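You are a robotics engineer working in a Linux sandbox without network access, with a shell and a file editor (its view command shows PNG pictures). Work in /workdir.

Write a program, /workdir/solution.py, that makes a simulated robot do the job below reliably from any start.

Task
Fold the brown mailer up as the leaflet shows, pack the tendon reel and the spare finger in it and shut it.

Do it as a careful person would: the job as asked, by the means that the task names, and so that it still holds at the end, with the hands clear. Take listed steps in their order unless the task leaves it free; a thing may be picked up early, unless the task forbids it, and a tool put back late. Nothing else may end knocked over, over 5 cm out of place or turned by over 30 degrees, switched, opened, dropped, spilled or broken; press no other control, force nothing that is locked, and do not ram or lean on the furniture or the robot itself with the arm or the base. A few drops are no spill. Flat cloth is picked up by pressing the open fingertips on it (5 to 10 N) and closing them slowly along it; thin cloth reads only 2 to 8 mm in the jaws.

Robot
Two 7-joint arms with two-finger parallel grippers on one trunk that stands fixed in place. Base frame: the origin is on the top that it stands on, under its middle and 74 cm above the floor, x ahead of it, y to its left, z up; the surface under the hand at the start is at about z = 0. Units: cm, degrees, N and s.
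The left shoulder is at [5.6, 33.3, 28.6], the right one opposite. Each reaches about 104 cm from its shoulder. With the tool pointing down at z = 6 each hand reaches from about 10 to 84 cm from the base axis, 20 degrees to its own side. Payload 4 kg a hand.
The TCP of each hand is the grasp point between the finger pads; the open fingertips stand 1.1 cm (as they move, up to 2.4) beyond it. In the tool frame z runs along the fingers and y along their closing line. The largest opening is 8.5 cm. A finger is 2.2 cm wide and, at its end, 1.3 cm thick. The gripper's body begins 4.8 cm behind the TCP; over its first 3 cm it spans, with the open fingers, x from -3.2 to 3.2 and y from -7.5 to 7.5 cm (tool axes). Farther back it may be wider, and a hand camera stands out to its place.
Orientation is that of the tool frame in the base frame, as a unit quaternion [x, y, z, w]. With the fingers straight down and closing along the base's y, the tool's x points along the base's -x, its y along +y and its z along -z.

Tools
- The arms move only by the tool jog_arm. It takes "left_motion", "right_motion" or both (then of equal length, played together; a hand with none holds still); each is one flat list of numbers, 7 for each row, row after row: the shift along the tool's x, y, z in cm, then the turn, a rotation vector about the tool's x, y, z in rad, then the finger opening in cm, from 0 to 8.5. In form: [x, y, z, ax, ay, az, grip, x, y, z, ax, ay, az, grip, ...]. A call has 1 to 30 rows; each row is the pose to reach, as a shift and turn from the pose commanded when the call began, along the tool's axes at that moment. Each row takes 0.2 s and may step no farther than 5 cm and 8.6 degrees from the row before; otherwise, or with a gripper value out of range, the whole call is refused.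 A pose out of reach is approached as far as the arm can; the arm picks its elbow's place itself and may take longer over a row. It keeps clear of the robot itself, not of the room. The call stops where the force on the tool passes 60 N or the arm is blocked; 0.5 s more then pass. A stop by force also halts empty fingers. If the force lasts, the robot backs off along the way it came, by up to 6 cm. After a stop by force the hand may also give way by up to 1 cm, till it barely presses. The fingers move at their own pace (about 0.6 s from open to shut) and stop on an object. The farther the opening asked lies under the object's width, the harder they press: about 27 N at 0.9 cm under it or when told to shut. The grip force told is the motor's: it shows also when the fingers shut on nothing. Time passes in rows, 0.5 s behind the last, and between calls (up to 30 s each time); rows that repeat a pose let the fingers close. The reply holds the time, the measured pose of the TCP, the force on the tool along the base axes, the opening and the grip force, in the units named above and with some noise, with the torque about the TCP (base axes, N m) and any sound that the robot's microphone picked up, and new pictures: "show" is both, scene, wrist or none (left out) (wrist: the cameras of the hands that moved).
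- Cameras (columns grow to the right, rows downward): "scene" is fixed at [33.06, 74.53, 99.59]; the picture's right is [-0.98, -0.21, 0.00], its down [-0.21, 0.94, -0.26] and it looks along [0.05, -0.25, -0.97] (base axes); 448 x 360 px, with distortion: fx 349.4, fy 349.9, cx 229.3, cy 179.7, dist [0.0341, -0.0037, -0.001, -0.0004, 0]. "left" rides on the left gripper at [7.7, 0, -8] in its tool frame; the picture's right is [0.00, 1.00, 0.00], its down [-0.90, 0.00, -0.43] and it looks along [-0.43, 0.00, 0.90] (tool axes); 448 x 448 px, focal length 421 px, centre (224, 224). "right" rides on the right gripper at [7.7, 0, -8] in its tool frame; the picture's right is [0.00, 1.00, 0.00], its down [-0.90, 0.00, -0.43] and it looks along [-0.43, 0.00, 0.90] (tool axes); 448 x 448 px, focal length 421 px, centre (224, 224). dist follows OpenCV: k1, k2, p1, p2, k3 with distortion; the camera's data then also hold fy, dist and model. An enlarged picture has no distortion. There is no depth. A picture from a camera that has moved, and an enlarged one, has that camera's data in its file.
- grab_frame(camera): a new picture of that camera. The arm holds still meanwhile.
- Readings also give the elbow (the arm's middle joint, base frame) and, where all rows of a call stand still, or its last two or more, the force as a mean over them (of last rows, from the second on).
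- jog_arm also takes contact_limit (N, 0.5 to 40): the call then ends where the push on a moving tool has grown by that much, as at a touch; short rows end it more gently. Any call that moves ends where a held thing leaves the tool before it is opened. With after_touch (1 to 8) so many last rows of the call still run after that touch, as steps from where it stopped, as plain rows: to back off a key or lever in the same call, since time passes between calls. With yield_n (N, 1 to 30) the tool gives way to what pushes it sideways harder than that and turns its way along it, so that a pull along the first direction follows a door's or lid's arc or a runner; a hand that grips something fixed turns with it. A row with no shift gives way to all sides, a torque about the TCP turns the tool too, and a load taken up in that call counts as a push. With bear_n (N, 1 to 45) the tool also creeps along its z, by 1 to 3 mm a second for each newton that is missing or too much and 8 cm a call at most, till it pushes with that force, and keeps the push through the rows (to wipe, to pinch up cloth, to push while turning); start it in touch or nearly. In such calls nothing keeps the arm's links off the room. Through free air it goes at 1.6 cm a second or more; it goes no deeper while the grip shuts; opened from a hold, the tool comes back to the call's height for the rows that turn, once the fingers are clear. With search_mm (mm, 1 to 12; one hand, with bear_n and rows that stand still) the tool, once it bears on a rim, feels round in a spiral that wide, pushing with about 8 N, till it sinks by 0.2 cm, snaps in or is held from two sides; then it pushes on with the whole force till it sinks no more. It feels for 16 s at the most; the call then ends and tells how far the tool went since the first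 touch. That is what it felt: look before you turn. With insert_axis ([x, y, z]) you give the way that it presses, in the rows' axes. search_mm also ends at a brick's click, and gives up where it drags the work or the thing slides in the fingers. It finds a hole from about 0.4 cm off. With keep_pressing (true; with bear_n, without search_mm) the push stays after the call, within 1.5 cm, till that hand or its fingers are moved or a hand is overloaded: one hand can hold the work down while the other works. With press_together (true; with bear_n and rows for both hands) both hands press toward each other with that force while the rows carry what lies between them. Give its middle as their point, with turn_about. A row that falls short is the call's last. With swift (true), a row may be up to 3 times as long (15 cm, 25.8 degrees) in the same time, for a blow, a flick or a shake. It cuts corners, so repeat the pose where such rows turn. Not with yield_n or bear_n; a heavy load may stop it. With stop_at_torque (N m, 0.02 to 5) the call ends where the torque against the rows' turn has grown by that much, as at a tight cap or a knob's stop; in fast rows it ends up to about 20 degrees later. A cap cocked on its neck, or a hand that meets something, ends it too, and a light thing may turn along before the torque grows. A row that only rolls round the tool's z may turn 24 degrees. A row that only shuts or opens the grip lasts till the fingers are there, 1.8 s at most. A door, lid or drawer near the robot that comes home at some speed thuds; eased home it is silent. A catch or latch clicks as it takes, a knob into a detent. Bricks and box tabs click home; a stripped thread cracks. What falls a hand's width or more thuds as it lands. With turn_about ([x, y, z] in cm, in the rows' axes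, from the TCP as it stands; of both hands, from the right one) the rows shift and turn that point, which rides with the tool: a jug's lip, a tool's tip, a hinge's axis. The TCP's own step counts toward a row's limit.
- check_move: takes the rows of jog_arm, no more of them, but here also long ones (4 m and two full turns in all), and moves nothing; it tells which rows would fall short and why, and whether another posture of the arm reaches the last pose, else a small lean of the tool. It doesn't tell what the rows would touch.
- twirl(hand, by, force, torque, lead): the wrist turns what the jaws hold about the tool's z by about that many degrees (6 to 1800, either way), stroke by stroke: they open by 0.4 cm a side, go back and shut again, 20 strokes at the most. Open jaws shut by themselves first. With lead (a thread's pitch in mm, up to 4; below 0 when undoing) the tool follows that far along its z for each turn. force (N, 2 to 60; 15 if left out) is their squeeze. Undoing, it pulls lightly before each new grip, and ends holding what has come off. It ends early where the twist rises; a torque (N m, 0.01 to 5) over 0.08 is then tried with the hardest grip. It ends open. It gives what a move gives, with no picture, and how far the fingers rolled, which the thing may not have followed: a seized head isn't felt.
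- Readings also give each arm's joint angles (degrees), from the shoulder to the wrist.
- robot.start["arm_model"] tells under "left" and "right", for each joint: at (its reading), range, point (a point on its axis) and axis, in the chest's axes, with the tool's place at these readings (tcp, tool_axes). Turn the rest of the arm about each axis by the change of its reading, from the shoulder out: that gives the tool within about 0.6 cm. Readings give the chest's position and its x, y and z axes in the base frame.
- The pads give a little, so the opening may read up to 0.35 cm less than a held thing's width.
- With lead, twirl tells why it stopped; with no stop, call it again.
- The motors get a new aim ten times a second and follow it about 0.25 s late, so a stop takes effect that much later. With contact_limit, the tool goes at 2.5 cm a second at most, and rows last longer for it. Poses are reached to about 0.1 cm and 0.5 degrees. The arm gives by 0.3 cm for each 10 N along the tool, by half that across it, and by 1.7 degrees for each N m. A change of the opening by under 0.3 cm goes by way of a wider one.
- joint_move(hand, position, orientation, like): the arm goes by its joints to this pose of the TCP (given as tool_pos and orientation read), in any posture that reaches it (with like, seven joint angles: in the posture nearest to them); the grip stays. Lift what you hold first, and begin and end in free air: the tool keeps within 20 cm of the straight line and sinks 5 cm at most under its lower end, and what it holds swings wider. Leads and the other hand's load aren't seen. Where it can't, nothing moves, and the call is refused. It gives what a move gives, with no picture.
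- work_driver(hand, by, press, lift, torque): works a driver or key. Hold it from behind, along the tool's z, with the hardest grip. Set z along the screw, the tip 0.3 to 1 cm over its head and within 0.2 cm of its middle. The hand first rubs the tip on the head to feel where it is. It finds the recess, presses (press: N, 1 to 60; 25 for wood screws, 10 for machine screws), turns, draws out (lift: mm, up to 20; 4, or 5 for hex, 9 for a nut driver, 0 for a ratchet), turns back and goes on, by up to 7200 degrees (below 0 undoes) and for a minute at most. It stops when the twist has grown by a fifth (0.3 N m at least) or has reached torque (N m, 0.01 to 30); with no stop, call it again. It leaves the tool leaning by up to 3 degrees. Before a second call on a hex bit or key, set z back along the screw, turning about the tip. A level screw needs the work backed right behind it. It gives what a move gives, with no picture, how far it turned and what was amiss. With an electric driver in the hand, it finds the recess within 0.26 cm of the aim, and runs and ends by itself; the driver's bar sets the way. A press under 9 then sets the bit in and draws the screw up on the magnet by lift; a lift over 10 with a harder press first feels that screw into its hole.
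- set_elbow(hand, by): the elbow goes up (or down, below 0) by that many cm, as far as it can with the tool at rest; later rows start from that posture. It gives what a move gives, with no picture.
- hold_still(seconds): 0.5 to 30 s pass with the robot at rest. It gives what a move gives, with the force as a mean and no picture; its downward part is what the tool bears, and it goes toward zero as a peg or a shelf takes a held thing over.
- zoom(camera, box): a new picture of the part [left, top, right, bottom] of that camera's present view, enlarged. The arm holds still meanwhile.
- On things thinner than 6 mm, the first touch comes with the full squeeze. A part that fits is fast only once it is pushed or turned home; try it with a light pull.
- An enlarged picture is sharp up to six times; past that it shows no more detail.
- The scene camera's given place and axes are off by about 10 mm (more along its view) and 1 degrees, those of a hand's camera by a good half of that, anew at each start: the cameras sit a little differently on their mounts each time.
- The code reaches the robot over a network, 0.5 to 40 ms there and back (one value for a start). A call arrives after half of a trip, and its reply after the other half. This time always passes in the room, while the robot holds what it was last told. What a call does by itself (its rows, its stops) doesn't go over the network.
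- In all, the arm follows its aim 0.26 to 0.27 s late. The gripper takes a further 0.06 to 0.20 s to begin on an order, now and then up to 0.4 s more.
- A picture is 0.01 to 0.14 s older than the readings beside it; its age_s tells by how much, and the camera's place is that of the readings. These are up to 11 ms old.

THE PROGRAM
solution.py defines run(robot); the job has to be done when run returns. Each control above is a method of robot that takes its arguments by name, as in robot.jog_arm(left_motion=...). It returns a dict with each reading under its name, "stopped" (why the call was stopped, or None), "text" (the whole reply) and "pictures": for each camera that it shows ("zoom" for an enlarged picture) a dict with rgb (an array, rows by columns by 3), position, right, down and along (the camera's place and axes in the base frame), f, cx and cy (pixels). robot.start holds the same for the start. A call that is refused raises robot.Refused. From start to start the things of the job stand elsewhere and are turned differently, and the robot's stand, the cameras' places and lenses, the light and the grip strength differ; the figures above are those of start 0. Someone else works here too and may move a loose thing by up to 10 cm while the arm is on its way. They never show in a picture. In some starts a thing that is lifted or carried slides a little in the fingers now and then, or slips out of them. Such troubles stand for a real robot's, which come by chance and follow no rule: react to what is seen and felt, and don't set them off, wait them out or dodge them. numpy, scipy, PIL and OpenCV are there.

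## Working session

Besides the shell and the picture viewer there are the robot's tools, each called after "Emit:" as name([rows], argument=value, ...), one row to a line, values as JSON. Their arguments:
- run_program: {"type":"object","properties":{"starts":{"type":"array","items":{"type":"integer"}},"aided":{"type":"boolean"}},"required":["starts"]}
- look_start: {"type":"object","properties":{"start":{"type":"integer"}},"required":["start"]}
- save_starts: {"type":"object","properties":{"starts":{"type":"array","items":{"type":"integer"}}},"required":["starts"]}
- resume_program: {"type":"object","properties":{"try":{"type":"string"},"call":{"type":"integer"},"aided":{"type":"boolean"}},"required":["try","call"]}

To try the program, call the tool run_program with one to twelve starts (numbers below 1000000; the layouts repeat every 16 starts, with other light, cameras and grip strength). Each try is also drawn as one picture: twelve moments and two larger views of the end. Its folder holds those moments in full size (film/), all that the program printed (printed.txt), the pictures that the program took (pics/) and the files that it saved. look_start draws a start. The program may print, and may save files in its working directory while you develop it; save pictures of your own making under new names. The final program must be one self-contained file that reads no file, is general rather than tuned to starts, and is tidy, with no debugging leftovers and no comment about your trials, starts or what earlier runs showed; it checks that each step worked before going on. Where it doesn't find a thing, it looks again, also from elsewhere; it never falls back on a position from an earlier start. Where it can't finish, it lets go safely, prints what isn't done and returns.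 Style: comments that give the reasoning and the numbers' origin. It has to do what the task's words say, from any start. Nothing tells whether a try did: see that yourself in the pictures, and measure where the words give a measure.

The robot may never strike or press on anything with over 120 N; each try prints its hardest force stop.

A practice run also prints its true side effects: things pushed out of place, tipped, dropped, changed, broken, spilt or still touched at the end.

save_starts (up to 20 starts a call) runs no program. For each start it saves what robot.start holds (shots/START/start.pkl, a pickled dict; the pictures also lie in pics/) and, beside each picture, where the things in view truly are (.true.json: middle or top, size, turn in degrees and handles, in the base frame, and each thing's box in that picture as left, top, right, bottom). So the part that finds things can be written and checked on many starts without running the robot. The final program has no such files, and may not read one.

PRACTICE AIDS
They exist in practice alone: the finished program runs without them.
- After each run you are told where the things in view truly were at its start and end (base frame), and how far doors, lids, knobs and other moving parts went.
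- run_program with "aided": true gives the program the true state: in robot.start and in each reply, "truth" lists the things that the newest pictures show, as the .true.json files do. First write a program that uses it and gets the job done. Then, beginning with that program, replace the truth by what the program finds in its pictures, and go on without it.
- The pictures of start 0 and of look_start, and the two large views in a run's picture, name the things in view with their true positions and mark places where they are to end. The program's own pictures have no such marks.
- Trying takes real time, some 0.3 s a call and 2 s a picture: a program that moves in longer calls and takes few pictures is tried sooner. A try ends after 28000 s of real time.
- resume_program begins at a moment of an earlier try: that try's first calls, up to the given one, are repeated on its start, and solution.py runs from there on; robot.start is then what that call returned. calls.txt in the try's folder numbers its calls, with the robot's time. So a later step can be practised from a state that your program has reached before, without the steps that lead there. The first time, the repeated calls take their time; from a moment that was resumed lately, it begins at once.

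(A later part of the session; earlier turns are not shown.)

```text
truly, at the start (base frame, cm): brown mailer middle [28.1, 41.9, 0.1], turned -109.0 degrees; tendon reel middle [53.7, 51.0, 0.9], turned 12.0 degrees; brown mailer inside top [28.5, 41.7, 0.3], turned -109.0 degrees; spare finger middle [45.7, 66.3, 1.0], turned 177.0 degrees; brown mailer left inner wall middle [33.9, 59.2, 0.1], turned to -0.0 degrees (shut 90.0, open 0.0); brown mailer left front ear middle [23.9, 54.5, 0.1], turned to -0.0 degrees (shut 90.0, open 0.0); brown mailer left wall top middle [32.9, 56.1, 0.1], turned to -0.0 degrees (shut 90.0, open 0.0); leaflet middle [61.9, 21.8, 13.3], turned -141.0 degrees; brown mailer right lid wing middle [40.3, 27.3, 0.1], turned to 0.0 degrees (shut 90.0, open 0.0); brown mailer left outer wall middle [31.8, 53.0, 0.1], turned to -0.0 degrees (shut 90.0, open 0.0); brown mailer right inner wall middle [22.2, 24.5, 0.1], turned to -0.0 degrees (shut 90.0, open 0.0); brown mailer right back ear middle [32.2, 29.2, 0.1], turned to 0.0 degrees (shut 90.0, open 0.0); brown mailer right wall top middle [23.3, 27.6, 0.1], turned to -0.0 degrees (shut 90.0, open 0.0); brown mailer right outer wall middle [24.3, 30.7, 0.1], turned to -0.0 degrees (shut 90.0, open 0.0); brown mailer front wall middle [20.4, 44.5, 0.1], turned to 0.0 degrees (shut 90.0, open 0.0); brown mailer left back ear middle [39.0, 49.4, 0.1], turned to 0.0 degrees (shut 90.0, open 0.0)
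truly, at the end (base frame, cm): brown mailer middle [34.1, 50.8, 0.1], turned 92.0 degrees; brown mailer left wall top middle [34.5, 42.4, 6.2], turned to 82.8 degrees (shut 90.0, open 0.0); brown mailer left front ear middle [37.4, 42.5, 3.0], turned to 89.4 degrees (shut 90.0, open 0.0); brown mailer left lid wing middle [34.4, 43.3, 3.9], turned to 96.5 degrees (shut 90.0, open 0.0); brown mailer lid middle [34.1, 50.8, 6.1], turned to 89.7 degrees (shut 90.0, open 0.0); brown mailer left inner wall middle [34.5, 42.7, 3.3], turned to 96.4 degrees (shut 90.0, open 0.0); brown mailer left outer wall middle [34.5, 42.1, 3.2], turned to 89.6 degrees (shut 90.0, open 0.0); brown mailer tuck flap middle [39.0, 51.0, 3.3], turned to 90.0 degrees (shut 90.0, open 0.0); brown mailer front wall middle [39.3, 51.0, 3.1], turned to 89.1 degrees (shut 90.0, open 0.0); leaflet middle [61.9, 21.8, 13.3], turned -141.0 degrees; brown mailer right wall top middle [33.8, 59.2, 6.2], turned to 88.0 degrees (shut 90.0, open 0.0); brown mailer back wall middle [29.1, 50.6, 3.2], turned to 91.3 degrees (shut 90.0, open 0.0); brown mailer right inner wall middle [33.8, 58.9, 3.3], turned to 91.3 degrees (shut 90.0, open 0.0); brown mailer right outer wall middle [33.7, 59.5, 3.2], turned to 89.5 degrees (shut 90.0, open 0.0)
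truly, parts that move: brown mailer left inner wall turns from 90 (shut) to 0 (open) degrees: -0 at the start, -0 to 108.3 on the way, 96.4 at the end; brown mailer left front ear turns from 90 (shut) to 0 (open) degrees: -0 at the start, -1 to 91.1 on the way, 89.4 at the end; brown mailer left wall top turns from 90 (shut) to 0 (open) degrees: -0 at the start, -1.1 to 83.3 on the way, 82.8 at the end; brown mailer right lid wing turns from 90 (shut) to 0 (open) degrees: 0 at the start, -5.8 to 172 on the way, 96.2 at the end; brown mailer left outer wall turns from 90 (shut) to 0 (open) degrees: -0 at the start, -0 to 90.5 on the way, 89.6 at the end; brown mailer right inner wall turns from 90 (shut) to 0 (open) degrees: -0 at the start, -0 to 91.3 on the way, 91.3 at the end; brown mailer right back ear turns from 90 (shut) to 0 (open) degrees: 0 at the start, -80.3 to 123.9 on the way, 89.5 at the end; brown mailer right wall top turns from 90 (shut) to 0 (open) degrees: -0 at the start, -0.8 to 89.5 on the way, 88 at the end
The mailer is folded, packed and shut.

start 64: the program ran to its end; ended at 1250 s after 502 calls; force stops 0; side effects: none; picture: runs/079_start64/film.png
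truly, at the start (base frame, cm): brown mailer middle [23.5, 43.9, 0.1], turned -108.0 degrees; tendon reel middle [57.8, 48.8, 0.9], turned 62.0 degrees; brown mailer inside top [23.8, 43.8, 0.3], turned -108.0 degrees; spare finger middle [43.0, 64.9, 1.0], turned -116.0 degrees; brown mailer left inner wall middle [29.2, 61.3, 0.1], turned to -0.0 degrees (shut 90.0, open 0.0); brown mailer left wall top middle [28.2, 58.2, 0.1], turned to -0.0 degrees (shut 90.0, open 0.0); brown mailer left front ear middle [19.2, 56.6, 0.1], turned to -0.0 degrees (shut 90.0, open 0.0); brown mailer left outer wall middle [27.2, 55.1, 0.1], turned to -0.0 degrees (shut 90.0, open 0.0); leaflet middle [61.1, 22.2, 13.3], turned -132.0 degrees; brown mailer right lid wing middle [35.7, 29.4, 0.1], turned to 0.0 degrees (shut 90.0, open 0.0); brown mailer left back ear middle [34.4, 51.5, 0.1], turned to 0.0 degrees (shut 90.0, open 0.0); brown mailer front wall middle [15.8, 46.5, 0.1], turned to 0.0 degrees (shut 90.0, open 0.0); brown mailer right back ear middle [27.7, 31.3, 0.1], turned to 0.0 degrees (shut 90.0, open 0.0); brown mailer right inner wall middle [17.7, 26.6, 0.1], turned to -0.0 degrees (shut 90.0, open 0.0); brown mailer right wall top middle [18.7, 29.6, 0.1], turned to -0.0 degrees (shut 90.0, open 0.0)
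truly, at the end (base frame, cm): brown mailer left wall top middle [33.6, 41.0, 6.2], turned to 81.7 degrees (shut 90.0, open 0.0); brown mailer left lid wing middle [33.5, 41.9, 3.9], turned to 96.1 degrees (shut 90.0, open 0.0); brown mailer lid middle [32.8, 49.4, 6.1], turned to 89.2 degrees (shut 90.0, open 0.0); brown mailer left inner wall middle [33.5, 41.3, 3.3], turned to 97.6 degrees (shut 90.0, open 0.0); brown mailer left outer wall middle [33.6, 40.7, 3.2], turned to 89.6 degrees (shut 90.0, open 0.0); brown mailer tuck flap middle [37.7, 49.8, 3.4], turned to 90.4 degrees (shut 90.0, open 0.0); brown mailer front wall middle [37.9, 49.9, 3.1], turned to 89.1 degrees (shut 90.0, open 0.0); leaflet middle [61.1, 22.2, 13.3], turned -132.0 degrees; brown mailer right wall top middle [32.0, 57.8, 6.2], turned to 82.5 degrees (shut 90.0, open 0.0); brown mailer back wall middle [27.8, 48.9, 3.2], turned to 91.2 degrees (shut 90.0, open 0.0); brown mailer right lid wing middle [32.1, 56.9, 3.9], turned to 95.0 degrees (shut 90.0, open 0.0); brown mailer right inner wall middle [32.0, 57.5, 3.3], turned to 96.8 degrees (shut 90.0, open 0.0); brown mailer right outer wall middle [32.0, 58.1, 3.2], turned to 89.6 degrees (shut 90.0, open 0.0); silica gel jar middle [68.6, 75.7, 21.9], turned -135.0 degrees
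truly, parts that move: brown mailer left inner wall turns from 90 (shut) to 0 (open) degrees: -0 at the start, -0 to 109.2 on the way, 97.6 at the end; brown mailer left wall top turns from 90 (shut) to 0 (open) degrees: -0 at the start, -0 to 82.9 on the way, 81.7 at the end; brown mailer left front ear turns from 90 (shut) to 0 (open) degrees: -0 at the start, -1 to 91.1 on the way, 89.4 at the end; brown mailer left outer wall turns from 90 (shut) to 0 (open) degrees: -0 at the start, -0.2 to 90.5 on the way, 89.6 at the end; brown mailer right lid wing turns from 90 (shut) to 0 (open) degrees: 0 at the start, -5 to 170.7 on the way, 95 at the end; brown mailer left back ear turns from 90 (shut) to 0 (open) degrees: 0 at the start, -80.3 to 127.5 on the way, 89.5 at the end; brown mailer front wall turns from 90 (shut) to 0 (open) degrees: 0 at the start, 0 to 91 on the way, 89.1 at the end; brown mailer right back ear turns from 90 (shut) to 0 (open) degrees: 0 at the start, -80.3 to 123.8 on the way, 89.4 at the end
The mailer is folded, packed and shut.

start 65: the program ran to its end; ended at 1138 s after 488 calls; force stops 0; side effects: none; picture: runs/079_start65/film.png
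truly, at the start (base frame, cm): brown mailer middle [24.4, 38.9, 0.1], turned -125.0 degrees; tendon reel middle [54.5, 49.3, 0.9], turned 73.0 degrees; brown mailer inside top [24.7, 38.7, 0.3], turned -125.0 degrees; spare finger middle [43.5, 65.4, 1.0], turned -147.0 degrees; leaflet middle [57.0, 15.4, 13.3], turned -140.0 degrees; brown mailer left inner wall middle [34.9, 53.9, 0.1], turned to -0.0 degrees (shut 90.0, open 0.0); brown mailer left wall top middle [33.0, 51.3, 0.1], turned to -0.0 degrees (shut 90.0, open 0.0); brown mailer left outer wall middle [31.1, 48.5, 0.1], turned to -0.0 degrees (shut 90.0, open 0.0); brown mailer right lid wing middle [31.9, 21.5, 0.1], turned to 0.0 degrees (shut 90.0, open 0.0); brown mailer left back ear middle [37.0, 43.1, 0.1], turned to 0.0 degrees (shut 90.0, open 0.0); brown mailer left front ear middle [24.0, 52.2, 0.1], turned to -0.0 degrees (shut 90.0, open 0.0); brown mailer tuck flap middle [43.9, 25.2, 0.1], turned to -0.0 degrees (shut 90.0, open 0.0); lid middle [68.6, 75.7, 27.4], turned -135.0 degrees; brown mailer left lid wing middle [43.4, 37.8, 0.1], turned to 0.0 degrees (shut 90.0, open 0.0); brown mailer right back ear middle [24.8, 25.6, 0.1], turned to 0.0 degrees (shut 90.0, open 0.0); brown mailer lid middle [37.6, 29.6, 0.1], turned to -0.0 degrees (shut 90.0, open 0.0)
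truly, at the end (base frame, cm): brown mailer right wall top middle [38.5, 48.3, 6.2], turned to 82.5 degrees (shut 90.0, open 0.0); brown mailer right lid wing middle [37.9, 47.5, 3.8], turned to 95.9 degrees (shut 90.0, open 0.0); brown mailer right inner wall middle [38.3, 48.0, 3.3], turned to 96.8 degrees (shut 90.0, open 0.0); brown mailer right outer wall middle [38.7, 48.5, 3.2], turned to 89.6 degrees (shut 90.0, open 0.0); brown mailer lid middle [33.1, 41.8, 6.1], turned to 90.0 degrees (shut 90.0, open 0.0); brown mailer left wall top middle [27.7, 35.3, 6.2], turned to 93.4 degrees (shut 90.0, open 0.0); brown mailer tuck flap middle [36.9, 38.6, 3.3], turned to 89.6 degrees (shut 90.0, open 0.0); brown mailer front wall middle [37.1, 38.5, 3.1], turned to 89.1 degrees (shut 90.0, open 0.0); brown mailer left outer wall middle [27.5, 35.1, 3.2], turned to 89.6 degrees (shut 90.0, open 0.0); brown mailer left inner wall middle [27.9, 35.5, 3.2], turned to 85.9 degrees (shut 90.0, open 0.0); brown mailer back wall middle [29.2, 45.0, 3.2], turned to 91.3 degrees (shut 90.0, open 0.0); leaflet middle [57.0, 15.4, 13.3], turned -140.0 degrees; lid middle [68.6, 75.7, 27.4], turned -135.0 degrees; silica gel jar middle [68.6, 75.7, 21.9], turned -135.0 degrees
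truly, parts that move: brown mailer left inner wall turns from 90 (shut) to 0 (open) degrees: -0 at the start, -0 to 85.9 on the way, 85.9 at the end; brown mailer left wall top turns from 90 (shut) to 0 (open) degrees: -0 at the start, -1 to 95.4 on the way, 93.4 at the end; brown mailer left outer wall turns from 90 (shut) to 0 (open) degrees: -0 at the start, -0 to 90.5 on the way, 89.6 at the end; brown mailer right lid wing turns from 90 (shut) to 0 (open) degrees: 0 at the start, -5.6 to 172 on the way, 95.9 at the end; brown mailer left back ear turns from 90 (shut) to 0 (open) degrees: 0 at the start, -80.3 to 130.5 on the way, 89.5 at the end; brown mailer left front ear turns from 90 (shut) to 0 (open) degrees: -0 at the start, -1 to 91.1 on the way, 89.4 at the end; brown mailer tuck flap turns from 90 (shut) to 0 (open) degrees: -0 at the start, -1.8 to 115.5 on the way, 89.6 at the end; brown mailer left lid wing turns from 90 (shut) to 0 (open) degrees: 0 at the start, -2.9 to 172 on the way, 95.7 at the end
The mailer is folded, packed and shut.

start 66: the program ran to its end; ended at 1226 s after 520 calls; force stops 0; side effects: none; picture: runs/079_start66/film.png
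truly, at the start (base frame, cm): brown mailer middle [27.5, 43.4, 0.1], turned -108.0 degrees; tendon reel middle [49.2, 59.3, 0.9], turned 172.0 degrees; brown mailer inside top [27.9, 43.3, 0.3], turned -108.0 degrees; spare finger middle [38.3, 64.7, 1.0], turned -44.0 degrees; leaflet middle [57.6, 15.3, 13.3], turned -138.0 degrees; brown mailer left inner wall middle [33.2, 60.8, 0.1], turned to -0.0 degrees (shut 90.0, open 0.0); brown mailer left front ear middle [23.2, 56.0, 0.1], turned to -0.0 degrees (shut 90.0, open 0.0); brown mailer left wall top middle [32.2, 57.7, 0.1], turned to -0.0 degrees (shut 90.0, open 0.0); brown mailer left outer wall middle [31.2, 54.6, 0.1], turned to -0.0 degrees (shut 90.0, open 0.0); brown mailer right lid wing middle [39.8, 28.9, 0.1], turned to 0.0 degrees (shut 90.0, open 0.0); brown mailer right inner wall middle [21.8, 26.0, 0.1], turned to -0.0 degrees (shut 90.0, open 0.0); brown mailer right back ear middle [31.8, 30.8, 0.1], turned to 0.0 degrees (shut 90.0, open 0.0); brown mailer front wall middle [19.8, 45.9, 0.1], turned to 0.0 degrees (shut 90.0, open 0.0); brown mailer left back ear middle [38.4, 51.0, 0.1], turned to 0.0 degrees (shut 90.0, open 0.0); brown mailer right wall top middle [22.8, 29.1, 0.1], turned to -0.0 degrees (shut 90.0, open 0.0)
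truly, at the end (base frame, cm): brown mailer middle [36.7, 50.6, 0.1], turned 88.0 degrees; brown mailer left wall top middle [36.5, 42.1, 6.2], turned to 83.7 degrees (shut 90.0, open 0.0); brown mailer lid middle [36.7, 50.6, 6.0], turned to 90.9 degrees (shut 90.0, open 0.0); brown mailer left lid wing middle [36.5, 43.1, 3.8], turned to 95.6 degrees (shut 90.0, open 0.0); brown mailer left inner wall middle [36.5, 42.5, 3.3], turned to 95.5 degrees (shut 90.0, open 0.0); brown mailer left outer wall middle [36.5, 41.9, 3.2], turned to 89.6 degrees (shut 90.0, open 0.0); brown mailer front wall middle [41.9, 50.4, 3.1], turned to 89.1 degrees (shut 90.0, open 0.0); brown mailer tuck flap middle [41.7, 50.4, 3.1], turned to 88.7 degrees (shut 90.0, open 0.0); brown mailer right wall top middle [37.0, 59.0, 6.2], turned to 87.9 degrees (shut 90.0, open 0.0); brown mailer back wall middle [31.7, 50.7, 3.2], turned to 91.3 degrees (shut 90.0, open 0.0); brown mailer right inner wall middle [37.0, 58.7, 3.3], turned to 91.4 degrees (shut 90.0, open 0.0); brown mailer right outer wall middle [37.0, 59.3, 3.2], turned to 89.6 degrees (shut 90.0, open 0.0); leaflet middle [57.6, 15.3, 13.3], turned -138.0 degrees; lid middle [68.6, 75.7, 27.4], turned -135.0 degrees; silica gel jar middle [68.6, 75.7, 21.9], turned -135.0 degrees
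truly, parts that move: brown mailer left inner wall turns from 90 (shut) to 0 (open) degrees: -0 at the start, -0.1 to 107.1 on the way, 95.5 at the end; brown mailer left front ear turns from 90 (shut) to 0 (open) degrees: -0 at the start, -0.9 to 91.1 on the way, 89.4 at the end; brown mailer left wall top turns from 90 (shut) to 0 (open) degrees: -0 at the start, -0.1 to 84.6 on the way, 83.7 at the end; brown mailer left outer wall turns from 90 (shut) to 0 (open) degrees: -0 at the start, -0 to 90.5 on the way, 89.6 at the end; brown mailer right lid wing turns from 90 (shut) to 0 (open) degrees: 0 at the start, -6.3 to 172 on the way, 95.8 at the end; brown mailer right inner wall turns from 90 (shut) to 0 (open) degrees: -0 at the start, -0 to 109.9 on the way, 91.4 at the end; brown mailer right back ear turns from 90 (shut) to 0 (open) degrees: 0 at the start, -80.3 to 125.8 on the way, 89.5 at the end; brown mailer front wall turns from 90 (shut) to 0 (open) degrees: 0 at the start, 0 to 90.8 on the way, 89.1 at the end
The mailer is folded, packed and shut.

start 69: the program did not end by itself; ended at 418 s after 199 calls; force stops 0; side effects: none; picture: runs/079_start69/film.png
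truly, at the start (base frame, cm): brown mailer middle [28.1, 37.4, 0.1], turned 152.0 degrees; tendon reel middle [47.4, 46.3, 0.9], turned 112.0 degrees; brown mailer inside top [27.9, 37.0, 0.3], turned 152.0 degrees; spare finger middle [35.7, 58.2, 1.0], turned -154.0 degrees; silica gel jar middle [61.5, 68.6, 21.9], turned -135.0 degrees; leaflet middle [45.4, 5.0, 13.3], turned -139.0 degrees; brown mailer left lid wing middle [29.3, 18.4, 0.1], turned to 0.0 degrees (shut 90.0, open 0.0); brown mailer left back ear middle [33.8, 25.3, 0.1], turned to 0.0 degrees (shut 90.0, open 0.0); brown mailer front wall middle [31.9, 44.5, 0.1], turned to 0.0 degrees (shut 90.0, open 0.0); brown mailer left front ear middle [41.3, 39.5, 0.1], turned to -0.0 degrees (shut 90.0, open 0.0); brown mailer tuck flap middle [17.0, 16.3, 0.1], turned to -0.0 degrees (shut 90.0, open 0.0); brown mailer lid middle [20.6, 23.0, 0.1], turned to -0.0 degrees (shut 90.0, open 0.0); brown mailer left inner wall middle [44.3, 28.8, 0.1], turned to -0.0 degrees (shut 90.0, open 0.0); brown mailer left wall top middle [41.4, 30.3, 0.1], turned to -0.0 degrees (shut 90.0, open 0.0); brown mailer left outer wall middle [38.5, 31.9, 0.1], turned to -0.0 degrees (shut 90.0, open 0.0); brown mailer back wall middle [24.3, 30.1, 0.1], turned to -0.0 degrees (shut 90.0, open 0.0)
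truly, at the end (base frame, cm): brown mailer middle [27.0, 43.7, 0.1], turned -45.0 degrees; brown mailer front wall middle [22.7, 39.4, 3.0], turned to 72.5 degrees (shut 90.0, open 0.0); brown mailer right front ear middle [30.3, 31.9, 2.9], turned to -0.9 degrees (shut 90.0, open 0.0); brown mailer right outer wall middle [35.3, 35.4, 0.1], turned to 0.3 degrees (shut 90.0, open 0.0); brown mailer back wall middle [30.6, 47.4, 3.2], turned to 88.5 degrees (shut 90.0, open 0.0); brown mailer lid middle [33.2, 49.9, 9.7], turned to -43.4 degrees (shut 90.0, open 0.0); brown mailer right lid wing middle [40.2, 42.9, 9.8], turned to 1.2 degrees (shut 90.0, open 0.0); brown mailer right wall top middle [37.7, 33.1, 0.2], turned to -0.0 degrees (shut 90.0, open 0.0); brown mailer left front ear middle [15.2, 46.9, 2.9], turned to -0.9 degrees (shut 90.0, open 0.0); brown mailer right inner wall middle [40.0, 30.8, 0.2], turned to -0.0 degrees (shut 90.0, open 0.0); brown mailer tuck flap middle [37.0, 53.8, 15.2], turned to 0.4 degrees (shut 90.0, open 0.0); brown mailer left outer wall middle [18.6, 51.9, 0.1], turned to 0.2 degrees (shut 90.0, open 0.0); brown mailer left wall top middle [16.3, 54.3, 0.1], turned to -0.1 degrees (shut 90.0, open 0.0); brown mailer left inner wall middle [14.0, 56.5, 0.2], turned to 0.1 degrees (shut 90.0, open 0.0); leaflet middle [45.4, 5.0, 13.3], turned -139.0 degrees
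truly, parts that move: brown mailer left lid wing turns from 90 (shut) to 0 (open) degrees: 0 at the start, 0 to 0.2 on the way, 0.2 at the end; brown mailer left back ear turns from 90 (shut) to 0 (open) degrees: 0 at the start, -80.3 to 0.2 on the way, -45.6 at the end; brown mailer front wall turns from 90 (shut) to 0 (open) degrees: 0 at the start, 0 to 93.2 on the way, 72.5 at the end; brown mailer left front ear turns from 90 (shut) to 0 (open) degrees: -0 at the start, -1 to -0 on the way, -0.9 at the end; brown mailer tuck flap turns from 90 (shut) to 0 (open) degrees: -0 at the start, -2.6 to 4.6 on the way, 0.4 at the end; brown mailer lid turns from 90 (shut) to 0 (open) degrees: -0 at the start, -78.1 to 33.5 on the way, -43.4 at the end; brown mailer left inner wall turns from 90 (shut) to 0 (open) degrees: -0 at the start, -0 to 1.2 on the way, 0.1 at the end; brown mailer left wall top turns from 90 (shut) to 0 (open) degrees: -0 at the start, -0.9 to 0.1 on the way, -0.1 at the end

start 70: the program ran to its end; ended at 1138 s after 495 calls; force stops 0; side effects: none; picture: runs/079_start70/film.png
truly, at the start (base frame, cm): brown mailer middle [28.7, 44.7, 0.1], turned -84.0 degrees; tendon reel middle [58.1, 48.9, 0.9], turned -175.0 degrees; brown mailer inside top [29.1, 44.7, 0.3], turned -84.0 degrees; spare finger middle [49.9, 63.7, 1.0], turned -88.0 degrees; leaflet middle [53.2, 13.4, 13.3], turned -126.0 degrees; brown mailer lid middle [44.8, 46.3, 0.1], turned to -0.0 degrees (shut 90.0, open 0.0); brown mailer back wall middle [36.9, 45.5, 0.1], turned to -0.0 degrees (shut 90.0, open 0.0); brown mailer left lid wing middle [43.9, 56.2, 0.1], turned to 0.0 degrees (shut 90.0, open 0.0); brown mailer tuck flap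 middle [52.4, 47.0, 0.1], turned to -0.0 degrees (shut 90.0, open 0.0); brown mailer left back ear middle [35.6, 56.1, 0.1], turned to 0.0 degrees (shut 90.0, open 0.0); brown mailer right lid wing middle [45.9, 36.4, 0.1], turned to 0.0 degrees (shut 90.0, open 0.0); brown mailer right back ear middle [37.7, 34.8, 0.1], turned to 0.0 degrees (shut 90.0, open 0.0); brown mailer left outer wall middle [27.6, 56.4, 0.1], turned to -0.0 degrees (shut 90.0, open 0.0); lid middle [68.6, 75.7, 27.4], turned -135.0 degrees; brown mailer left wall top middle [27.2, 59.6, 0.1], turned to -0.0 degrees (shut 90.0, open 0.0); brown mailer right outer wall middle [29.9, 33.0, 0.1], turned to -0.0 degrees (shut 90.0, open 0.0)
truly, at the end (base frame, cm): brown mailer middle [31.4, 50.4, 0.1], turned 98.0 degrees; brown mailer left wall top middle [32.5, 42.0, 6.2], turned to 82.7 degrees (shut 90.0, open 0.0); brown mailer left front ear middle [35.4, 42.4, 3.0], turned to 89.4 degrees (shut 90.0, open 0.0); brown mailer left lid wing middle [32.4, 43.0, 4.0], turned to 96.1 degrees (shut 90.0, open 0.0); brown mailer lid middle [31.4, 50.4, 6.3], turned to 87.8 degrees (shut 90.0, open 0.0); brown mailer left inner wall middle [32.4, 42.4, 3.3], turned to 96.5 degrees (shut 90.0, open 0.0); brown mailer left outer wall middle [32.5, 41.8, 3.2], turned to 89.6 degrees (shut 90.0, open 0.0); brown mailer tuck flap middle [36.3, 51.1, 3.7], turned to 91.8 degrees (shut 90.0, open 0.0); brown mailer front wall middle [36.5, 51.1, 3.1], turned to 89.2 degrees (shut 90.0, open 0.0); leaflet middle [53.2, 13.4, 13.3], turned -126.0 degrees; brown mailer right wall top middle [30.3, 58.8, 6.2], turned to 92.9 degrees (shut 90.0, open 0.0); brown mailer back wall middle [26.4, 49.8,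 3.2], turned to 91.2 degrees (shut 90.0, open 0.0); brown mailer right lid wing middle [30.5, 57.9, 4.0], turned to 95.7 degrees (shut 90.0, open 0.0); brown mailer right inner wall middle [30.3, 58.5, 3.2], turned to 86.4 degrees (shut 90.0, open 0.0); brown mailer right outer wall middle [30.2, 59.1, 3.2], turned to 89.6 degrees (shut 90.0, open 0.0); lid middle [68.6, 75.7, 27.4], turned -135.0 degrees
truly, parts that move: brown mailer lid turns from 90 (shut) to 0 (open) degrees: -0 at the start, -79 to 87.8 on the way, 87.8 at the end; brown mailer back wall turns from 90 (shut) to 0 (open) degrees: -0 at the start, -0.5 to 143.4 on the way, 91.2 at the end; brown mailer left lid wing turns from 90 (shut) to 0 (open) degrees: 0 at the start, -6.2 to 172 on the way, 96.1 at the end; brown mailer tuck flap turns from 90 (shut) to 0 (open) degrees: -0 at the start, -1.7 to 108.5 on the way, 91.8 at the end; brown mailer left back ear turns from 90 (shut) to 0 (open) degrees: 0 at the start, -80.3 to 94.9 on the way, 89.5 at the end; brown mailer right lid wing turns from 90 (shut) to 0 (open) degrees: 0 at the start, -2.4 to 172 on the way, 95.7 at the end; brown mailer right back ear turns from 90 (shut) to 0 (open) degrees: 0 at the start, -80.3 to 126.4 on the way, 89.5 at the end; brown mailer left outer wall turns from 90 (shut) to 0 (open) degrees: -0 at the start, -0.1 to 90.5 on the way, 89.6 at the end
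The mailer is folded, packed and shut.

start 72: the program ran to its end; ended at 1127 s after 473 calls; force stops 0; side effects: none; picture: runs/079_start72/film.png
truly, at the start (base frame, cm): brown mailer middle [21.5, 45.5, 0.1], turned -120.0 degrees; tendon reel middle [47.4, 50.9, 0.9], turned -120.0 degrees; brown mailer inside top [21.9, 45.3, 0.3], turned -120.0 degrees; spare finger middle [42.9, 65.3, 1.0], turned 176.0 degrees; leaflet middle [51.0, 6.7, 13.3], turned -138.0 degrees; brown mailer left back ear middle [33.8, 50.8, 0.1], turned to 0.0 degrees (shut 90.0, open 0.0); brown mailer left lid wing middle [40.5, 46.1, 0.1], turned to 0.0 degrees (shut 90.0, open 0.0); lid middle [65.1, 72.1, 27.4], turned -135.0 degrees; silica gel jar middle [65.1, 72.1, 21.9], turned -135.0 degrees; brown mailer left inner wall middle [30.6, 61.4, 0.1], turned to -0.0 degrees (shut 90.0, open 0.0); brown mailer left wall top middle [29.0, 58.6, 0.1], turned to -0.0 degrees (shut 90.0, open 0.0); brown mailer left outer wall middle [27.4, 55.7, 0.1], turned to -0.0 degrees (shut 90.0, open 0.0); brown mailer back wall middle [28.6, 41.5, 0.1], turned to -0.0 degrees (shut 90.0, open 0.0); brown mailer lid middle [35.5, 37.5, 0.1], turned to -0.0 degrees (shut 90.0, open 0.0); brown mailer left front ear middle [19.9, 58.8, 0.1], turned to -0.0 degrees (shut 90.0, open 0.0); brown mailer tuck flap middle [42.2, 33.6, 0.1], turned to -0.0 degrees (shut 90.0, open 0.0)
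truly, at the end (base frame, cm): brown mailer middle [35.9, 50.5, 0.1], turned 94.0 degrees; silica gel jar middle [65.1, 72.1, 21.9], turned -135.0 degrees; brown mailer right inner wall middle [35.1, 61.0, 6.7], turned to 54.2 degrees (shut 90.0, open 0.0); brown mailer right front ear middle [38.2, 59.4, 3.1], turned to 83.3 degrees (shut 90.0, open 0.0); brown mailer lid middle [35.9, 50.5, 6.2], turned to 88.2 degrees (shut 90.0, open 0.0); brown mailer right wall top middle [34.9, 63.4, 4.7], turned to 45.3 degrees (shut 90.0, open 0.0); brown mailer tuck flap middle [40.8, 50.9, 3.6], turned to 91.1 degrees (shut 90.0, open 0.0); brown mailer right lid wing middle [35.4, 58.0, 4.0], turned to 95.5 degrees (shut 90.0, open 0.0); brown mailer front wall middle [41.1, 51.0, 3.1], turned to 87.0 degrees (shut 90.0, open 0.0); brown mailer right outer wall middle [35.0, 61.4, 2.3], turned to 45.5 degrees (shut 90.0, open 0.0); brown mailer right back ear middle [32.4, 58.8, 2.9], turned to 88.5 degrees (shut 90.0, open 0.0); leaflet middle [51.0, 6.7, 13.3], turned -138.0 degrees; brown mailer left wall top middle [36.5, 42.1, 6.2], turned to 82.7 degrees (shut 90.0, open 0.0); brown mailer back wall middle [30.8, 50.2, 3.2], turned to 91.3 degrees (shut 90.0, open 0.0); brown mailer left inner wall middle [36.5, 42.5, 3.3], turned to 96.6 degrees (shut 90.0, open 0.0); brown mailer left outer wall middle [36.5, 41.8, 3.2], turned to 89.6 degrees (shut 90.0, open 0.0)
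truly, parts that move: brown mailer left back ear turns from 90 (shut) to 0 (open) degrees: 0 at the start, -80.3 to 94.9 on the way, 89.5 at the end; brown mailer left lid wing turns from 90 (shut) to 0 (open) degrees: 0 at the start, -1 to 172 on the way, 95.5 at the end; brown mailer left inner wall turns from 90 (shut) to 0 (open) degrees: -0 at the start, -10.8 to 109.5 on the way, 96.6 at the end; brown mailer left wall top turns from 90 (shut) to 0 (open) degrees: -0 at the start, -0 to 83.8 on the way, 82.7 at the end; brown mailer left outer wall turns from 90 (shut) to 0 (open) degrees: -0 at the start, -0 to 90.4 on the way, 89.6 at the end; brown mailer back wall turns from 90 (shut) to 0 (open) degrees: -0 at the start, -0.1 to 142.5 on the way, 91.3 at the end; brown mailer lid turns from 90 (shut) to 0 (open) degrees: -0 at the start, -78.9 to 88.3 on the way, 88.2 at the end; brown mailer left front ear turns from 90 (shut) to 0 (open) degrees: -0 at the start, -0.9 to 90 on the way, 89.4 at the end
The mailer is folded, packed and shut.

start 73: the program ran to its end; ended at 1183 s after 510 calls; force stops 0; side effects: none; picture: runs/079_start73/film.png
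truly, at the start (base frame, cm): brown mailer middle [26.4, 39.6, 0.1], turned -158.0 degrees; tendon reel middle [55.7, 57.7, 0.9], turned -153.0 degrees; brown mailer inside top [26.6, 39.2, 0.3], turned -158.0 degrees; spare finger middle [52.3, 42.0, 1.0], turned 34.0 degrees; lid middle [68.6, 75.7, 27.4], turned -135.0 degrees; brown mailer tuck flap middle [35.5, 17.5, 0.1], turned to -0.0 degrees (shut 90.0, open 0.0); silica gel jar middle [68.6, 75.7, 21.9], turned -135.0 degrees; leaflet middle [59.7, 15.3, 13.3], turned -138.0 degrees; brown mailer left inner wall middle [43.4, 46.5, 0.1], turned to -0.0 degrees (shut 90.0, open 0.0); brown mailer left front ear middle [33.3, 51.0, 0.1], turned to -0.0 degrees (shut 90.0, open 0.0); brown mailer lid middle [32.6, 24.6, 0.1], turned to -0.0 degrees (shut 90.0, open 0.0); brown mailer left wall top middle [40.4, 45.3, 0.1], turned to -0.0 degrees (shut 90.0, open 0.0); brown mailer right lid wing middle [23.4, 20.8, 0.1], turned to 0.0 degrees (shut 90.0, open 0.0); brown mailer left outer wall middle [37.3, 44.0, 0.1], turned to -0.0 degrees (shut 90.0, open 0.0); brown mailer left lid wing middle [41.8, 28.3, 0.1], turned to 0.0 degrees (shut 90.0, open 0.0); brown mailer back wall middle [29.5, 32.0, 0.1], turned to -0.0 degrees (shut 90.0, open 0.0)
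truly, at the end (base frame, cm): brown mailer middle [38.0, 46.2, 0.1], turned 85.0 degrees; brown mailer left wall top middle [37.3, 37.8, 6.2], turned to 81.4 degrees (shut 90.0, open 0.0); brown mailer lid middle [38.0, 46.2, 6.3], turned to 87.9 degrees (shut 90.0, open 0.0); brown mailer left front ear middle [40.2, 37.6, 3.0], turned to 89.5 degrees (shut 90.0, open 0.0); brown mailer tuck flap middle [42.9, 45.8, 3.7], turned to 91.6 degrees (shut 90.0, open 0.0); brown mailer left lid wing middle [37.4, 38.8, 4.1], turned to 96.4 degrees (shut 90.0, open 0.0); brown mailer front wall middle [43.2, 45.8, 3.1], turned to 89.5 degrees (shut 90.0, open 0.0); brown mailer left inner wall middle [37.4, 38.1, 3.3], turned to 97.9 degrees (shut 90.0, open 0.0); brown mailer left outer wall middle [37.3, 37.5, 3.2], turned to 89.6 degrees (shut 90.0, open 0.0); leaflet middle [59.7, 15.3, 13.3], turned -138.0 degrees; brown mailer right wall top middle [38.8, 54.7, 6.2], turned to 83.8 degrees (shut 90.0, open 0.0); brown mailer right lid wing middle [38.7, 53.7, 4.1], turned to 96.3 degrees (shut 90.0, open 0.0); brown mailer back wall middle [33.0, 46.7, 3.2], turned to 90.5 degrees (shut 90.0, open 0.0); brown mailer right inner wall middle [38.7, 54.3, 3.3], turned to 95.5 degrees (shut 90.0, open 0.0); brown mailer right outer wall middle [38.8, 54.9, 3.2], turned to 89.6 degrees (shut 90.0, open 0.0); lid middle [68.6, 75.7, 27.4], turned -135.0 degrees
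truly, parts that move: brown mailer tuck flap turns from 90 (shut) to 0 (open) degrees: -0 at the start, -0.6 to 109.1 on the way, 91.6 at the end; brown mailer left inner wall turns from 90 (shut) to 0 (open) degrees: -0 at the start, -0 to 109.6 on the way, 97.9 at the end; brown mailer left front ear turns from 90 (shut) to 0 (open) degrees: -0 at the start, -0.9 to 91.1 on the way, 89.5 at the end; brown mailer lid turns from 90 (shut) to 0 (open) degrees: -0 at the start, -79.2 to 88 on the way, 87.9 at the end; brown mailer left wall top turns from 90 (shut) to 0 (open) degrees: -0 at the start, -0 to 82.5 on the way, 81.4 at the end; brown mailer right lid wing turns from 90 (shut) to 0 (open) degrees: 0 at the start, -2.7 to 172 on the way, 96.3 at the end; brown mailer left outer wall turns from 90 (shut) to 0 (open) degrees: -0 at the start, -2 to 90.5 on the way, 89.6 at the end; brown mailer left lid wing turns from 90 (shut) to 0 (open) degrees: 0 at the start, -5.9 to 172 on the way, 96.4 at the end
The mailer is folded, packed and shut.

start 74: the program ran to its end; ended at 1026 s after 432 calls; force stops 0; side effects: none; picture: runs/079_start74/film.png
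truly, at the start (base frame, cm): brown mailer middle [27.9, 39.6, 0.1], turned -151.0 degrees; tendon reel middle [53.4, 45.9, 0.9], turned -89.0 degrees; brown mailer inside top [28.1, 39.3, 0.3], turned -151.0 degrees; spare finger middle [43.7, 64.9, 1.0], turned -131.0 degrees; lid middle [68.6, 75.7, 27.4], turned -135.0 degrees; silica gel jar middle [68.6, 75.7, 21.9], turned -135.0 degrees; brown mailer left inner wall middle [43.9, 48.5, 0.1], turned to -0.0 degrees (shut 90.0, open 0.0); brown mailer left wall top middle [41.0, 46.9, 0.1], turned to -0.0 degrees (shut 90.0, open 0.0); brown mailer left front ear middle [33.3, 51.8, 0.1], turned to -0.0 degrees (shut 90.0, open 0.0); leaflet middle [58.6, 16.8, 13.3], turned -135.0 degrees; brown mailer left outer wall middle [38.1, 45.3, 0.1], turned to -0.0 degrees (shut 90.0, open 0.0); brown mailer tuck flap middle [39.4, 18.7, 0.1], turned to -0.0 degrees (shut 90.0, open 0.0); brown mailer right lid wing middle [27.0, 20.6, 0.1], turned to 0.0 degrees (shut 90.0, open 0.0); brown mailer left back ear middle [41.1, 37.8, 0.1], turned to 0.0 degrees (shut 90.0, open 0.0); brown mailer lid middle [35.7, 25.5, 0.1], turned to -0.0 degrees (shut 90.0, open 0.0); brown mailer front wall middle [23.9, 46.7, 0.1], turned to 0.0 degrees (shut 90.0, open 0.0)
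truly, at the end (base frame, cm): leaflet middle [58.6, 16.8, 13.3], turned -135.0 degrees; brown mailer left wall top middle [43.6, 25.3, 6.2], turned to 83.9 degrees (shut 90.0, open 0.0); brown mailer lid middle [42.3, 33.6, 6.2], turned to 88.8 degrees (shut 90.0, open 0.0); brown mailer left front ear middle [46.5, 25.7, 3.0], turned to 89.4 degrees (shut 90.0, open 0.0); brown mailer left lid wing middle [43.5, 26.2, 3.9], turned to 95.8 degrees (shut 90.0, open 0.0); brown mailer tuck flap middle [47.1, 34.4, 3.5], turned to 90.8 degrees (shut 90.0, open 0.0); brown mailer left outer wall middle [43.6, 25.0, 3.2], turned to 89.6 degrees (shut 90.0, open 0.0); brown mailer front wall middle [47.4, 34.4, 3.1], turned to 89.1 degrees (shut 90.0, open 0.0); brown mailer left inner wall middle [43.5, 25.6, 3.3], turned to 95.4 degrees (shut 90.0, open 0.0); brown mailer right wall top middle [41.0, 42.0, 6.2], turned to 94.3 degrees (shut 90.0, open 0.0); brown mailer back wall middle [37.3, 32.8, 3.2], turned to 91.3 degrees (shut 90.0, open 0.0); brown mailer right lid wing middle [41.2, 41.0, 3.9], turned to 95.7 degrees (shut 90.0, open 0.0); brown mailer right inner wall middle [41.0, 41.6, 3.2], turned to 85.0 degrees (shut 90.0, open 0.0); brown mailer right outer wall middle [40.9, 42.2, 3.2], turned to 89.6 degrees (shut 90.0, open 0.0)
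truly, parts that move: brown mailer left inner wall turns from 90 (shut) to 0 (open) degrees: -0 at the start, -0 to 96.3 on the way, 95.4 at the end; brown mailer left wall top turns from 90 (shut) to 0 (open) degrees: -0 at the start, -1 to 85.5 on the way, 83.9 at the end; brown mailer left front ear turns from 90 (shut) to 0 (open) degrees: -0 at the start, -0.9 to 90 on the way, 89.4 at the end; brown mailer left outer wall turns from 90 (shut) to 0 (open) degrees: -0 at the start, -0 to 90.4 on the way, 89.6 at the end; brown mailer tuck flap turns from 90 (shut) to 0 (open) degrees: -0 at the start, -2.7 to 111.3 on the way, 90.8 at the end; brown mailer right lid wing turns from 90 (shut) to 0 (open) degrees: 0 at the start, -3.8 to 172 on the way, 95.7 at the end; brown mailer left back ear turns from 90 (shut) to 0 (open) degrees: 0 at the start, -80.3 to 129.7 on the way, 89.5 at the end; brown mailer lid turns from 90 (shut) to 0 (open) degrees: -0 at the start, -78.2 to 88.9 on the way, 88.8 at the end
The mailer is folded, packed and shut.
```

```bash
cd /workdir; free -m; cat /sys/fs/cgroup/memory.max /sys/fs/cgroup/memory.peak /sys/fs/cgroup/memory.events 2>/dev/null; for s in 60 69; do echo "--- $s"; cat runs/079_start$s/printed.txt | tail -5; tail -3 runs/079_start$s/calls.txt | cut -c1-150; ./lg runs/079_start$s 0 170 | grep -v glance | tail -32; done; cat /tmp/m11.out; cut -c1-150 /tmp/mock/11/log.txt | grep -v -e find -e glance -e hold | head -14
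```

```text
               total        used        free      shared  buff/cache   available
Mem:            3987         352        3527          13         336        3635
Swap:              0           0           0
--- 60
259 613.5 s jog_arm
260 615.3 s jog_arm
261 616.9 s jog_arm
 256s c131 find6 prior [-0.9 0.1 -3.8] err [-0.2 -0.2 -0.8] 0.92/0.06 bw=44(50) 
 274s c140 hold left flap [-17.6 -0.1 0.7] lean 35 g 6.67
 274s c140 bend right m 1.8 axis [0.2 0.3 0.9] cam [-1. 0.1 0.2] tip [7. 12.3 14.8]
 318s c155 find8 prior [-0.3 -0.2 -0.8] err [0. 0. -0.6] 0.94/0.05 bw=94(93) lid=-46(-45) lbe=-48(-46) rbe=-46(-46) 
 318s c155 == 3 fold in the left back ear [688s] [21. 21.5 -73.6]
 332s c156 set aside spare finger
 360s c159 item spare finger [27.36 47.01 -85.23] 1.00 [0.2 0.1 0.8]
 383s c169 ~ left hand out of reach, approached as far as the arm can: row 18 (row 18: the arm would meet the other arm; short by 2.1 cm and 6.
 410s c176 touch True z 3.6 of 3.33 [0.2 0.2 -0.6] [0.2 0. 0.6]
 417s c182 item spare finger [30.29 -15.1 44.95] 1.00 [0.1 0. -0.1]
 417s c182 now at [30.29 -15.1 44.95] 16.5
 417s c182 set aside tendon reel
 426s c185 item tendon reel [40.15 41.83 0. ] 0.96 [0. 0.1 162. ]
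 442s c192 touch True z 2.3 of 2.41 [-0.5 0.3 0.5] [-0.5 0.2 0.5]
 448s c197 item tendon reel [48.16 36.17 0. ] 0.97 [0. -0.1 -133. ]
 448s c197 now at [48.16 36.17 0. ] 9.4
 456s c199 item tendon reel [48.16 36.27 0. ] 0.97 [0.1 -0.2 -133. ]
 456s c199 slide 29.0 [20.95 21.49 -73.61] [23.95 48.49 -63.61]
 472s c205 hold right pinch [2.7 -5.1 3.3] lean 30 g 0.21
 496s c217 find10 prior [0.2 -0.2 -0.6] err [0.1 0. -0.5] 0.97/0.05 bw=91(89) 
 517s c225 hold right pinch [2.7 -5.1 3.3] lean 30 g 0.27
 517s c225 bend left m 2.4 axis [-0.7 0.2 0.6] cam [-0.7 -0.4 -0.6] tip [-10.4 9.4 3.3]
 533s c232 find12 prior [0. 0. -0.5] err [0.1 0.1 -0.7] 0.94/0.05 bw=86(86) lbe=90(89) 
 533s c232 == 4 fold in the left front ear [1159s] [24.3 48.6 -63.7]
 539s c234 bend left m 1.9 axis [-0.3 0. 1. ] cam [0.5 -0.9 0.2] tip [-12.9 -6.6 3. ]
 554s c240 find13 prior [0. 0. -0.5] err [0.1 0.1 -0.6] 0.98/0.05 bw=88(87) lfe=-64(-62) 
 564s c241 bend left m 1.8 axis [-0.3 0. 1. ] cam [-0.5 0.9 -0.2] tip [-8.6 -9.2 3.5]
 581s c248 find14 prior [0. 0. -0.5] err [0.1 0. -0.7] 0.94/0.05 bw=89(87) lfe=87(87) 
 581s c248 == 5 fold in the right back ear [1363s] [24.3 48.6 -63.7]
 595s c252 item tendon reel [47.89 35.97 0. ] 0.94 [0. 0.2 -133. ]
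 595s c252 slide 6.0 [24.25 48.56 -63.66] [18.25 48.56 -63.66]
 611s c257 hold left pinch [-2.7 -5.1 3.3] lean 30 g 0.23
--- 69
197 414.7 s jog_arm
198 416.9 s jog_arm
199 418.3 s jog_arm
 61s c44 survey [28.14 37.29 152.19] [-0.1 0.1 0.2] Table(yaw=-135.0, low=array([-76.5, -26. ]), high=array([42., 43.])) [45.6 5. -138.51] [(array([35.66, 58.32, -152.73]
 61s c44 == 0 raise the front wall [126s] [28.1 37.3 152.2]
 78s c54 hold right base [-4.6 5. 0.7] lean 35 g 6.50
 78s c54 bend left m 1.5 axis [-0. -0. 1.] cam [0. -1. 0.] tip [-5.5 -12.2 0. ]
 124s c77 find2 prior [-0.1 -0.3 -0.7] err [0.1 0. -0.5] 0.98/0.05 fw=73(72) 
 124s c77 == 1 raise the back wall [262s] [28.1 37.4 152.5]
 139s c81 item spare finger [35.56 58.17 -154.01] 0.74 [0.1 0. 0. ]
 141s c83 item tendon reel [47.15 46.4 0. ] 0.95 [0.2 0.2 -112. ]
 141s c83 slide 32.0 [28.07 37.36 152.47] [34.07 22.36 392.47]
 154s c88 hold left pinch [-4.1 -5.1 3.4] lean 15 g 0.24
 174s c96 find4 prior [0.1 -0.1 0.6] err [0. 0. 0.4] 0.98/0.05 
 191s c105 hold right flap [-17.6 -0. 0.4] lean 20 g 6.63
 191s c105 bend left m 2.2 axis [0.2 -0.2 1. ] cam [0. 1. 0.2] tip [3.1 27.7 0.4]
 210s c115 flap slipped
 210s c115 TROUBLE the edge slipped off the finger
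 230s c128 find6 prior [-0.1 0.2 -0.2] err [-0.1 0.4 0.5] 0.97/0.06 bw=5(-0) lid=-1(8) 
 252s c138 hold right flap [-17.6 -0. 0.4] lean 20 g 6.66
 252s c138 bend left m 2.2 axis [0.2 -0. 1. ] cam [0. 1. -0.] tip [3.1 27.8 0.2]
 300s c162 find8 prior [0.1 0.7 0.7] err [0. -0.1 -0.1] 0.98/0.06 bw=57(60) lid=19(15) 
 300s c162 == 2 set the back wall upright [620s] [34.2 21.6 31.9]
 324s c170 hold right flap [-17.6 -0. 0.4] lean 20 g 6.64
 324s c170 bend left m 1.8 axis [0.2 0.2 0.9] cam [1. -0.1 -0.2] tip [7. 11. 15.5]
 368s c185 find10 prior [0. 0.1 0.3] err [-0.1 0.1 0.2] 0.98/0.05 bw=95(94) lid=-46(-44) lbe=-46(-46) rbe=-46(-46) 
 368s c185 == 3 fold in the left back ear [754s] [34.2 21.7 32.2]
 394s c188 item spare finger [35.76 58.17 -154.01] 0.95 [0. 0.1 0. ]
 397s c190 item tendon reel [47.25 46.05 0. ] 0.96 [-0.2 0.2 -112. ]
 397s c190 slide 39.0 [34.18 21.74 32.19] [22.18 48.74 292.19]
 410s c195 hold left pinch [2.6 -5.1 3.4] lean 15 g 0.24
The mailer is folded, packed and shut.
11    86s cpu, sim 268s, calls 114
   0s c-1 == 12 pack the spare finger [1s] [28.4 26.  56. ]
   0s c1   set aside spare finger
   8s c6   item spare finger [ 43.88  50.98 -49.  ] 1.00 [0. 0. 0.]
   8s c6   now at [ 43.88  50.98 -49.  ] 17.9
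  18s c8   item spare finger [ 43.88  50.98 -49.  ] 1.00 [0. 0. 0.]
  29s c15   touch True z 4.03 of 3.33 [0. 0. 0.] [0. 0. 0.]
  34s c19   item spare finger [30.14 24.83  0.  ] 1.00 [0. 0. 0.]
  34s c19 == 13 bend the left lid wing [50s] [28.4 26.  56. ]
  34s c19   slide 41.0 [28.4 26.  56. ] [ 13.4  17.  256. ]
  88s c43   bend left m 0.9 axis [-0.4  0.2  0.9] cam [-0.5 -0.9 -0.1] tip [-13.1  10.7   7.4]
 111s c52 == 14 bend the right lid wing [67s] [  13.4   17.  -104. ]
 111s c52       no route 1 left [ 5. 15. 35.  0. 20. 85.] [-68.  38.  10. -30. -19.  90.] 0 0.0s
 121s c56   bend left m 0.9 axis [ 0.4 -0.4  0.8] cam [-0.5  0.7  0.6] tip [13.7 11.4  7.9]
 143s c65 == 15 bend the tuck flap [71s] [  13.4   17.  -104. ]
```

```bash
cd /workdir && ./lg runs/079_start61 0 190 | grep -v glance | grep -v PRINT | head -90
```

```text
 63s c44 survey [12.55 10.93 -80.13] [0. 0.1 -0.1] Table(yaw=-90.0, low=array([-46., -6.]), high=array([56.5, 63.5])) [49.47 5.17 -93. ] [(array([33.08, 35.06, -44.38]), array([0. , 0.1, 0.6
 63s c44 == 0 raise the front wall [126s] [12.5 10.9 -80.1]
 88s c53 hold left base [3.1 3.6 0.7] lean 35 g 6.66
 88s c53 bend right m 0.4 axis [-0. -0. 1.] cam [0. -1. 0.] tip [-5.5 -12.2 0. ]
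 102s c61 flap slipped
 145s c83 find2 prior [0.1 -0.2 3. ] err [-0.1 0. 0.3] 1.00/0.05 fw=9(9) 
 159s c90 hold left base [-3.4 3.6 0.7] lean 35 g 6.62
 159s c90 bend right m 0.5 axis [-0. 0.2 1. ] cam [0. -1. 0.2] tip [-5.5 -12.2 0.2]
 173s c98 flap slipped
 186s c106 flap slipped
 199s c114 flap slipped
 212s c122 flap slipped
 212s c122 TROUBLE the edge slipped off the finger
 232s c134 find4 prior [-0.2 0. 0.2] err [-0.2 0. 0.2] 0.98/0.05 fw=11(10) 
 246s c141 hold left base [-3.4 3.6 0.7] lean 35 g 6.63
 246s c141 bend right m 0.5 axis [-0. -0. 1.] cam [0. -1. 0.] tip [-5.5 -12.2 0. ]
 265s c152 stop: stopped in row 8 (left hand): the force on the tool passed its limit at 60 N (the readings are from after the 
 265s c152 TROUBLE stopped in row 8 (left hand): the force on the tool passed its limit at 60 N (the readings are from after the stop)
 291s c169 find6 prior [-0.2 -0.4 1. ] err [-0.1 -0.2 0.3] 0.99/0.05 fw=10(11) 
 308s c178 hold left base [-3.4 3.6 0.7] lean 35 g 6.54
 308s c178 bend right m 1.1 axis [-0. 0.2 1. ] cam [0. -1. 0.2] tip [-5.5 -12.2 0.2]
 321s c186 flap slipped
 334s c194 flap slipped
 348s c202 flap slipped
 361s c210 flap slipped
 361s c210 TROUBLE the edge slipped off the finger
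 381s c222 find8 prior [-0.1 -0.1 0.6] err [-0.2 -0.1 0.3] 0.98/0.05 fw=11(11) 
 397s c230 hold left base [-3.1 3.6 0.7] lean 35 g 6.51
 397s c230 bend right m 0.3 axis [0.2 0.2 1. ] cam [0. -1. 0.2] tip [-6.2 -12.2 0.4]
 410s c238 flap slipped
 424s c246 flap slipped
 437s c254 flap slipped
 450s c262 flap slipped
 450s c262 TROUBLE the edge slipped off the finger
 470s c274 find10 prior [-0.1 -0.2 0.1] err [-0.2 -0.1 0.2] 0.99/0.05 fw=11(11) 
 484s c281 hold left base [-3.4 3.6 0.7] lean 35 g 6.64
 484s c281 bend right m 1.2 axis [-0. -0. 1.] cam [0. -1. 0.] tip [-5.5 -12.2 0. ]
 503s c292 stop: stopped in row 8 (left hand): the force on the tool passed its limit at 60 N (the readings are from after the 
 503s c292 TROUBLE stopped in row 8 (left hand): the force on the tool passed its limit at 60 N (the readings are from after the stop)
 531s c309 find12 prior [-0.2 -0.1 1. ] err [-0.1 -0.1 0. ] 0.95/0.06 fw=53(12) 
 548s c312 ~ left hand out of reach, approached as far as the arm can: row 27 (row 27: the arm would meet the other arm; short by 0.4 cm and 1.
 568s c323 hold right base [-3.4 3.6 0.7] lean 35 g 6.65
 568s c323 bend left m 0.1 axis [0.2 -0. 1. ] cam [0. -1. -0.] tip [-6.6 -12. 6.4]
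 604s c336 find14 prior [-0.5 -0.1 0.1] err [-0.1 0.1 0. ] 0.99/0.05 fw=10(12) 
 640s c350 hold left base [-3.4 3.6 0.7] lean 35 g 6.62
 640s c350 bend right m 1.6 axis [-0. 0.2 1. ] cam [0. -1. 0.2] tip [-5.5 -12.2 0.2]
 654s c358 flap slipped
 667s c366 flap slipped
 680s c374 flap slipped
 693s c382 flap slipped
 693s c382 TROUBLE the edge slipped off the finger
 714s c394 find16 prior [0. 0. -0.1] err [-0.1 -0.1 0. ] 0.98/0.05 fw=12(11) 
 729s c401 hold left base [-3.1 3.6 0.7] lean 35 g 6.57
 729s c401 bend right m 0.4 axis [0.2 0.2 1. ] cam [0. -1. 0.2] tip [-6.2 -12.2 0.4]
 743s c409 flap slipped
 760s c417 flap slipped
 774s c425 flap slipped
 787s c433 flap slipped
 787s c433 TROUBLE the edge slipped off the finger
 808s c445 find18 prior [-0.2 -0.1 0.1] err [-0.2 -0.1 -0.1] 0.99/0.05 fw=12(11) 
 824s c455 hold left base [-3.4 3.6 0.7] lean 35 g 6.61
 824s c455 bend right m 1.4 axis [-0. -0. 1.] cam [0. -1. 0.] tip [-5.5 -12.2 0. ]
 873s c481 find20 prior [-0.2 -0.1 0.7] err [-0.1 -0.1 0. ] 0.99/0.05 fw=11(12) 
 873s c481 end [1795s, cpu 75] rwing=0 tf=-0 lid=0 rbe=1 bw=0 row=0 rwt=-0 lwing=0 lbe=1 low=0 lwt=-0 liw=-0 fw=12 riw=-0 lfe=-0 rfe=-1
```

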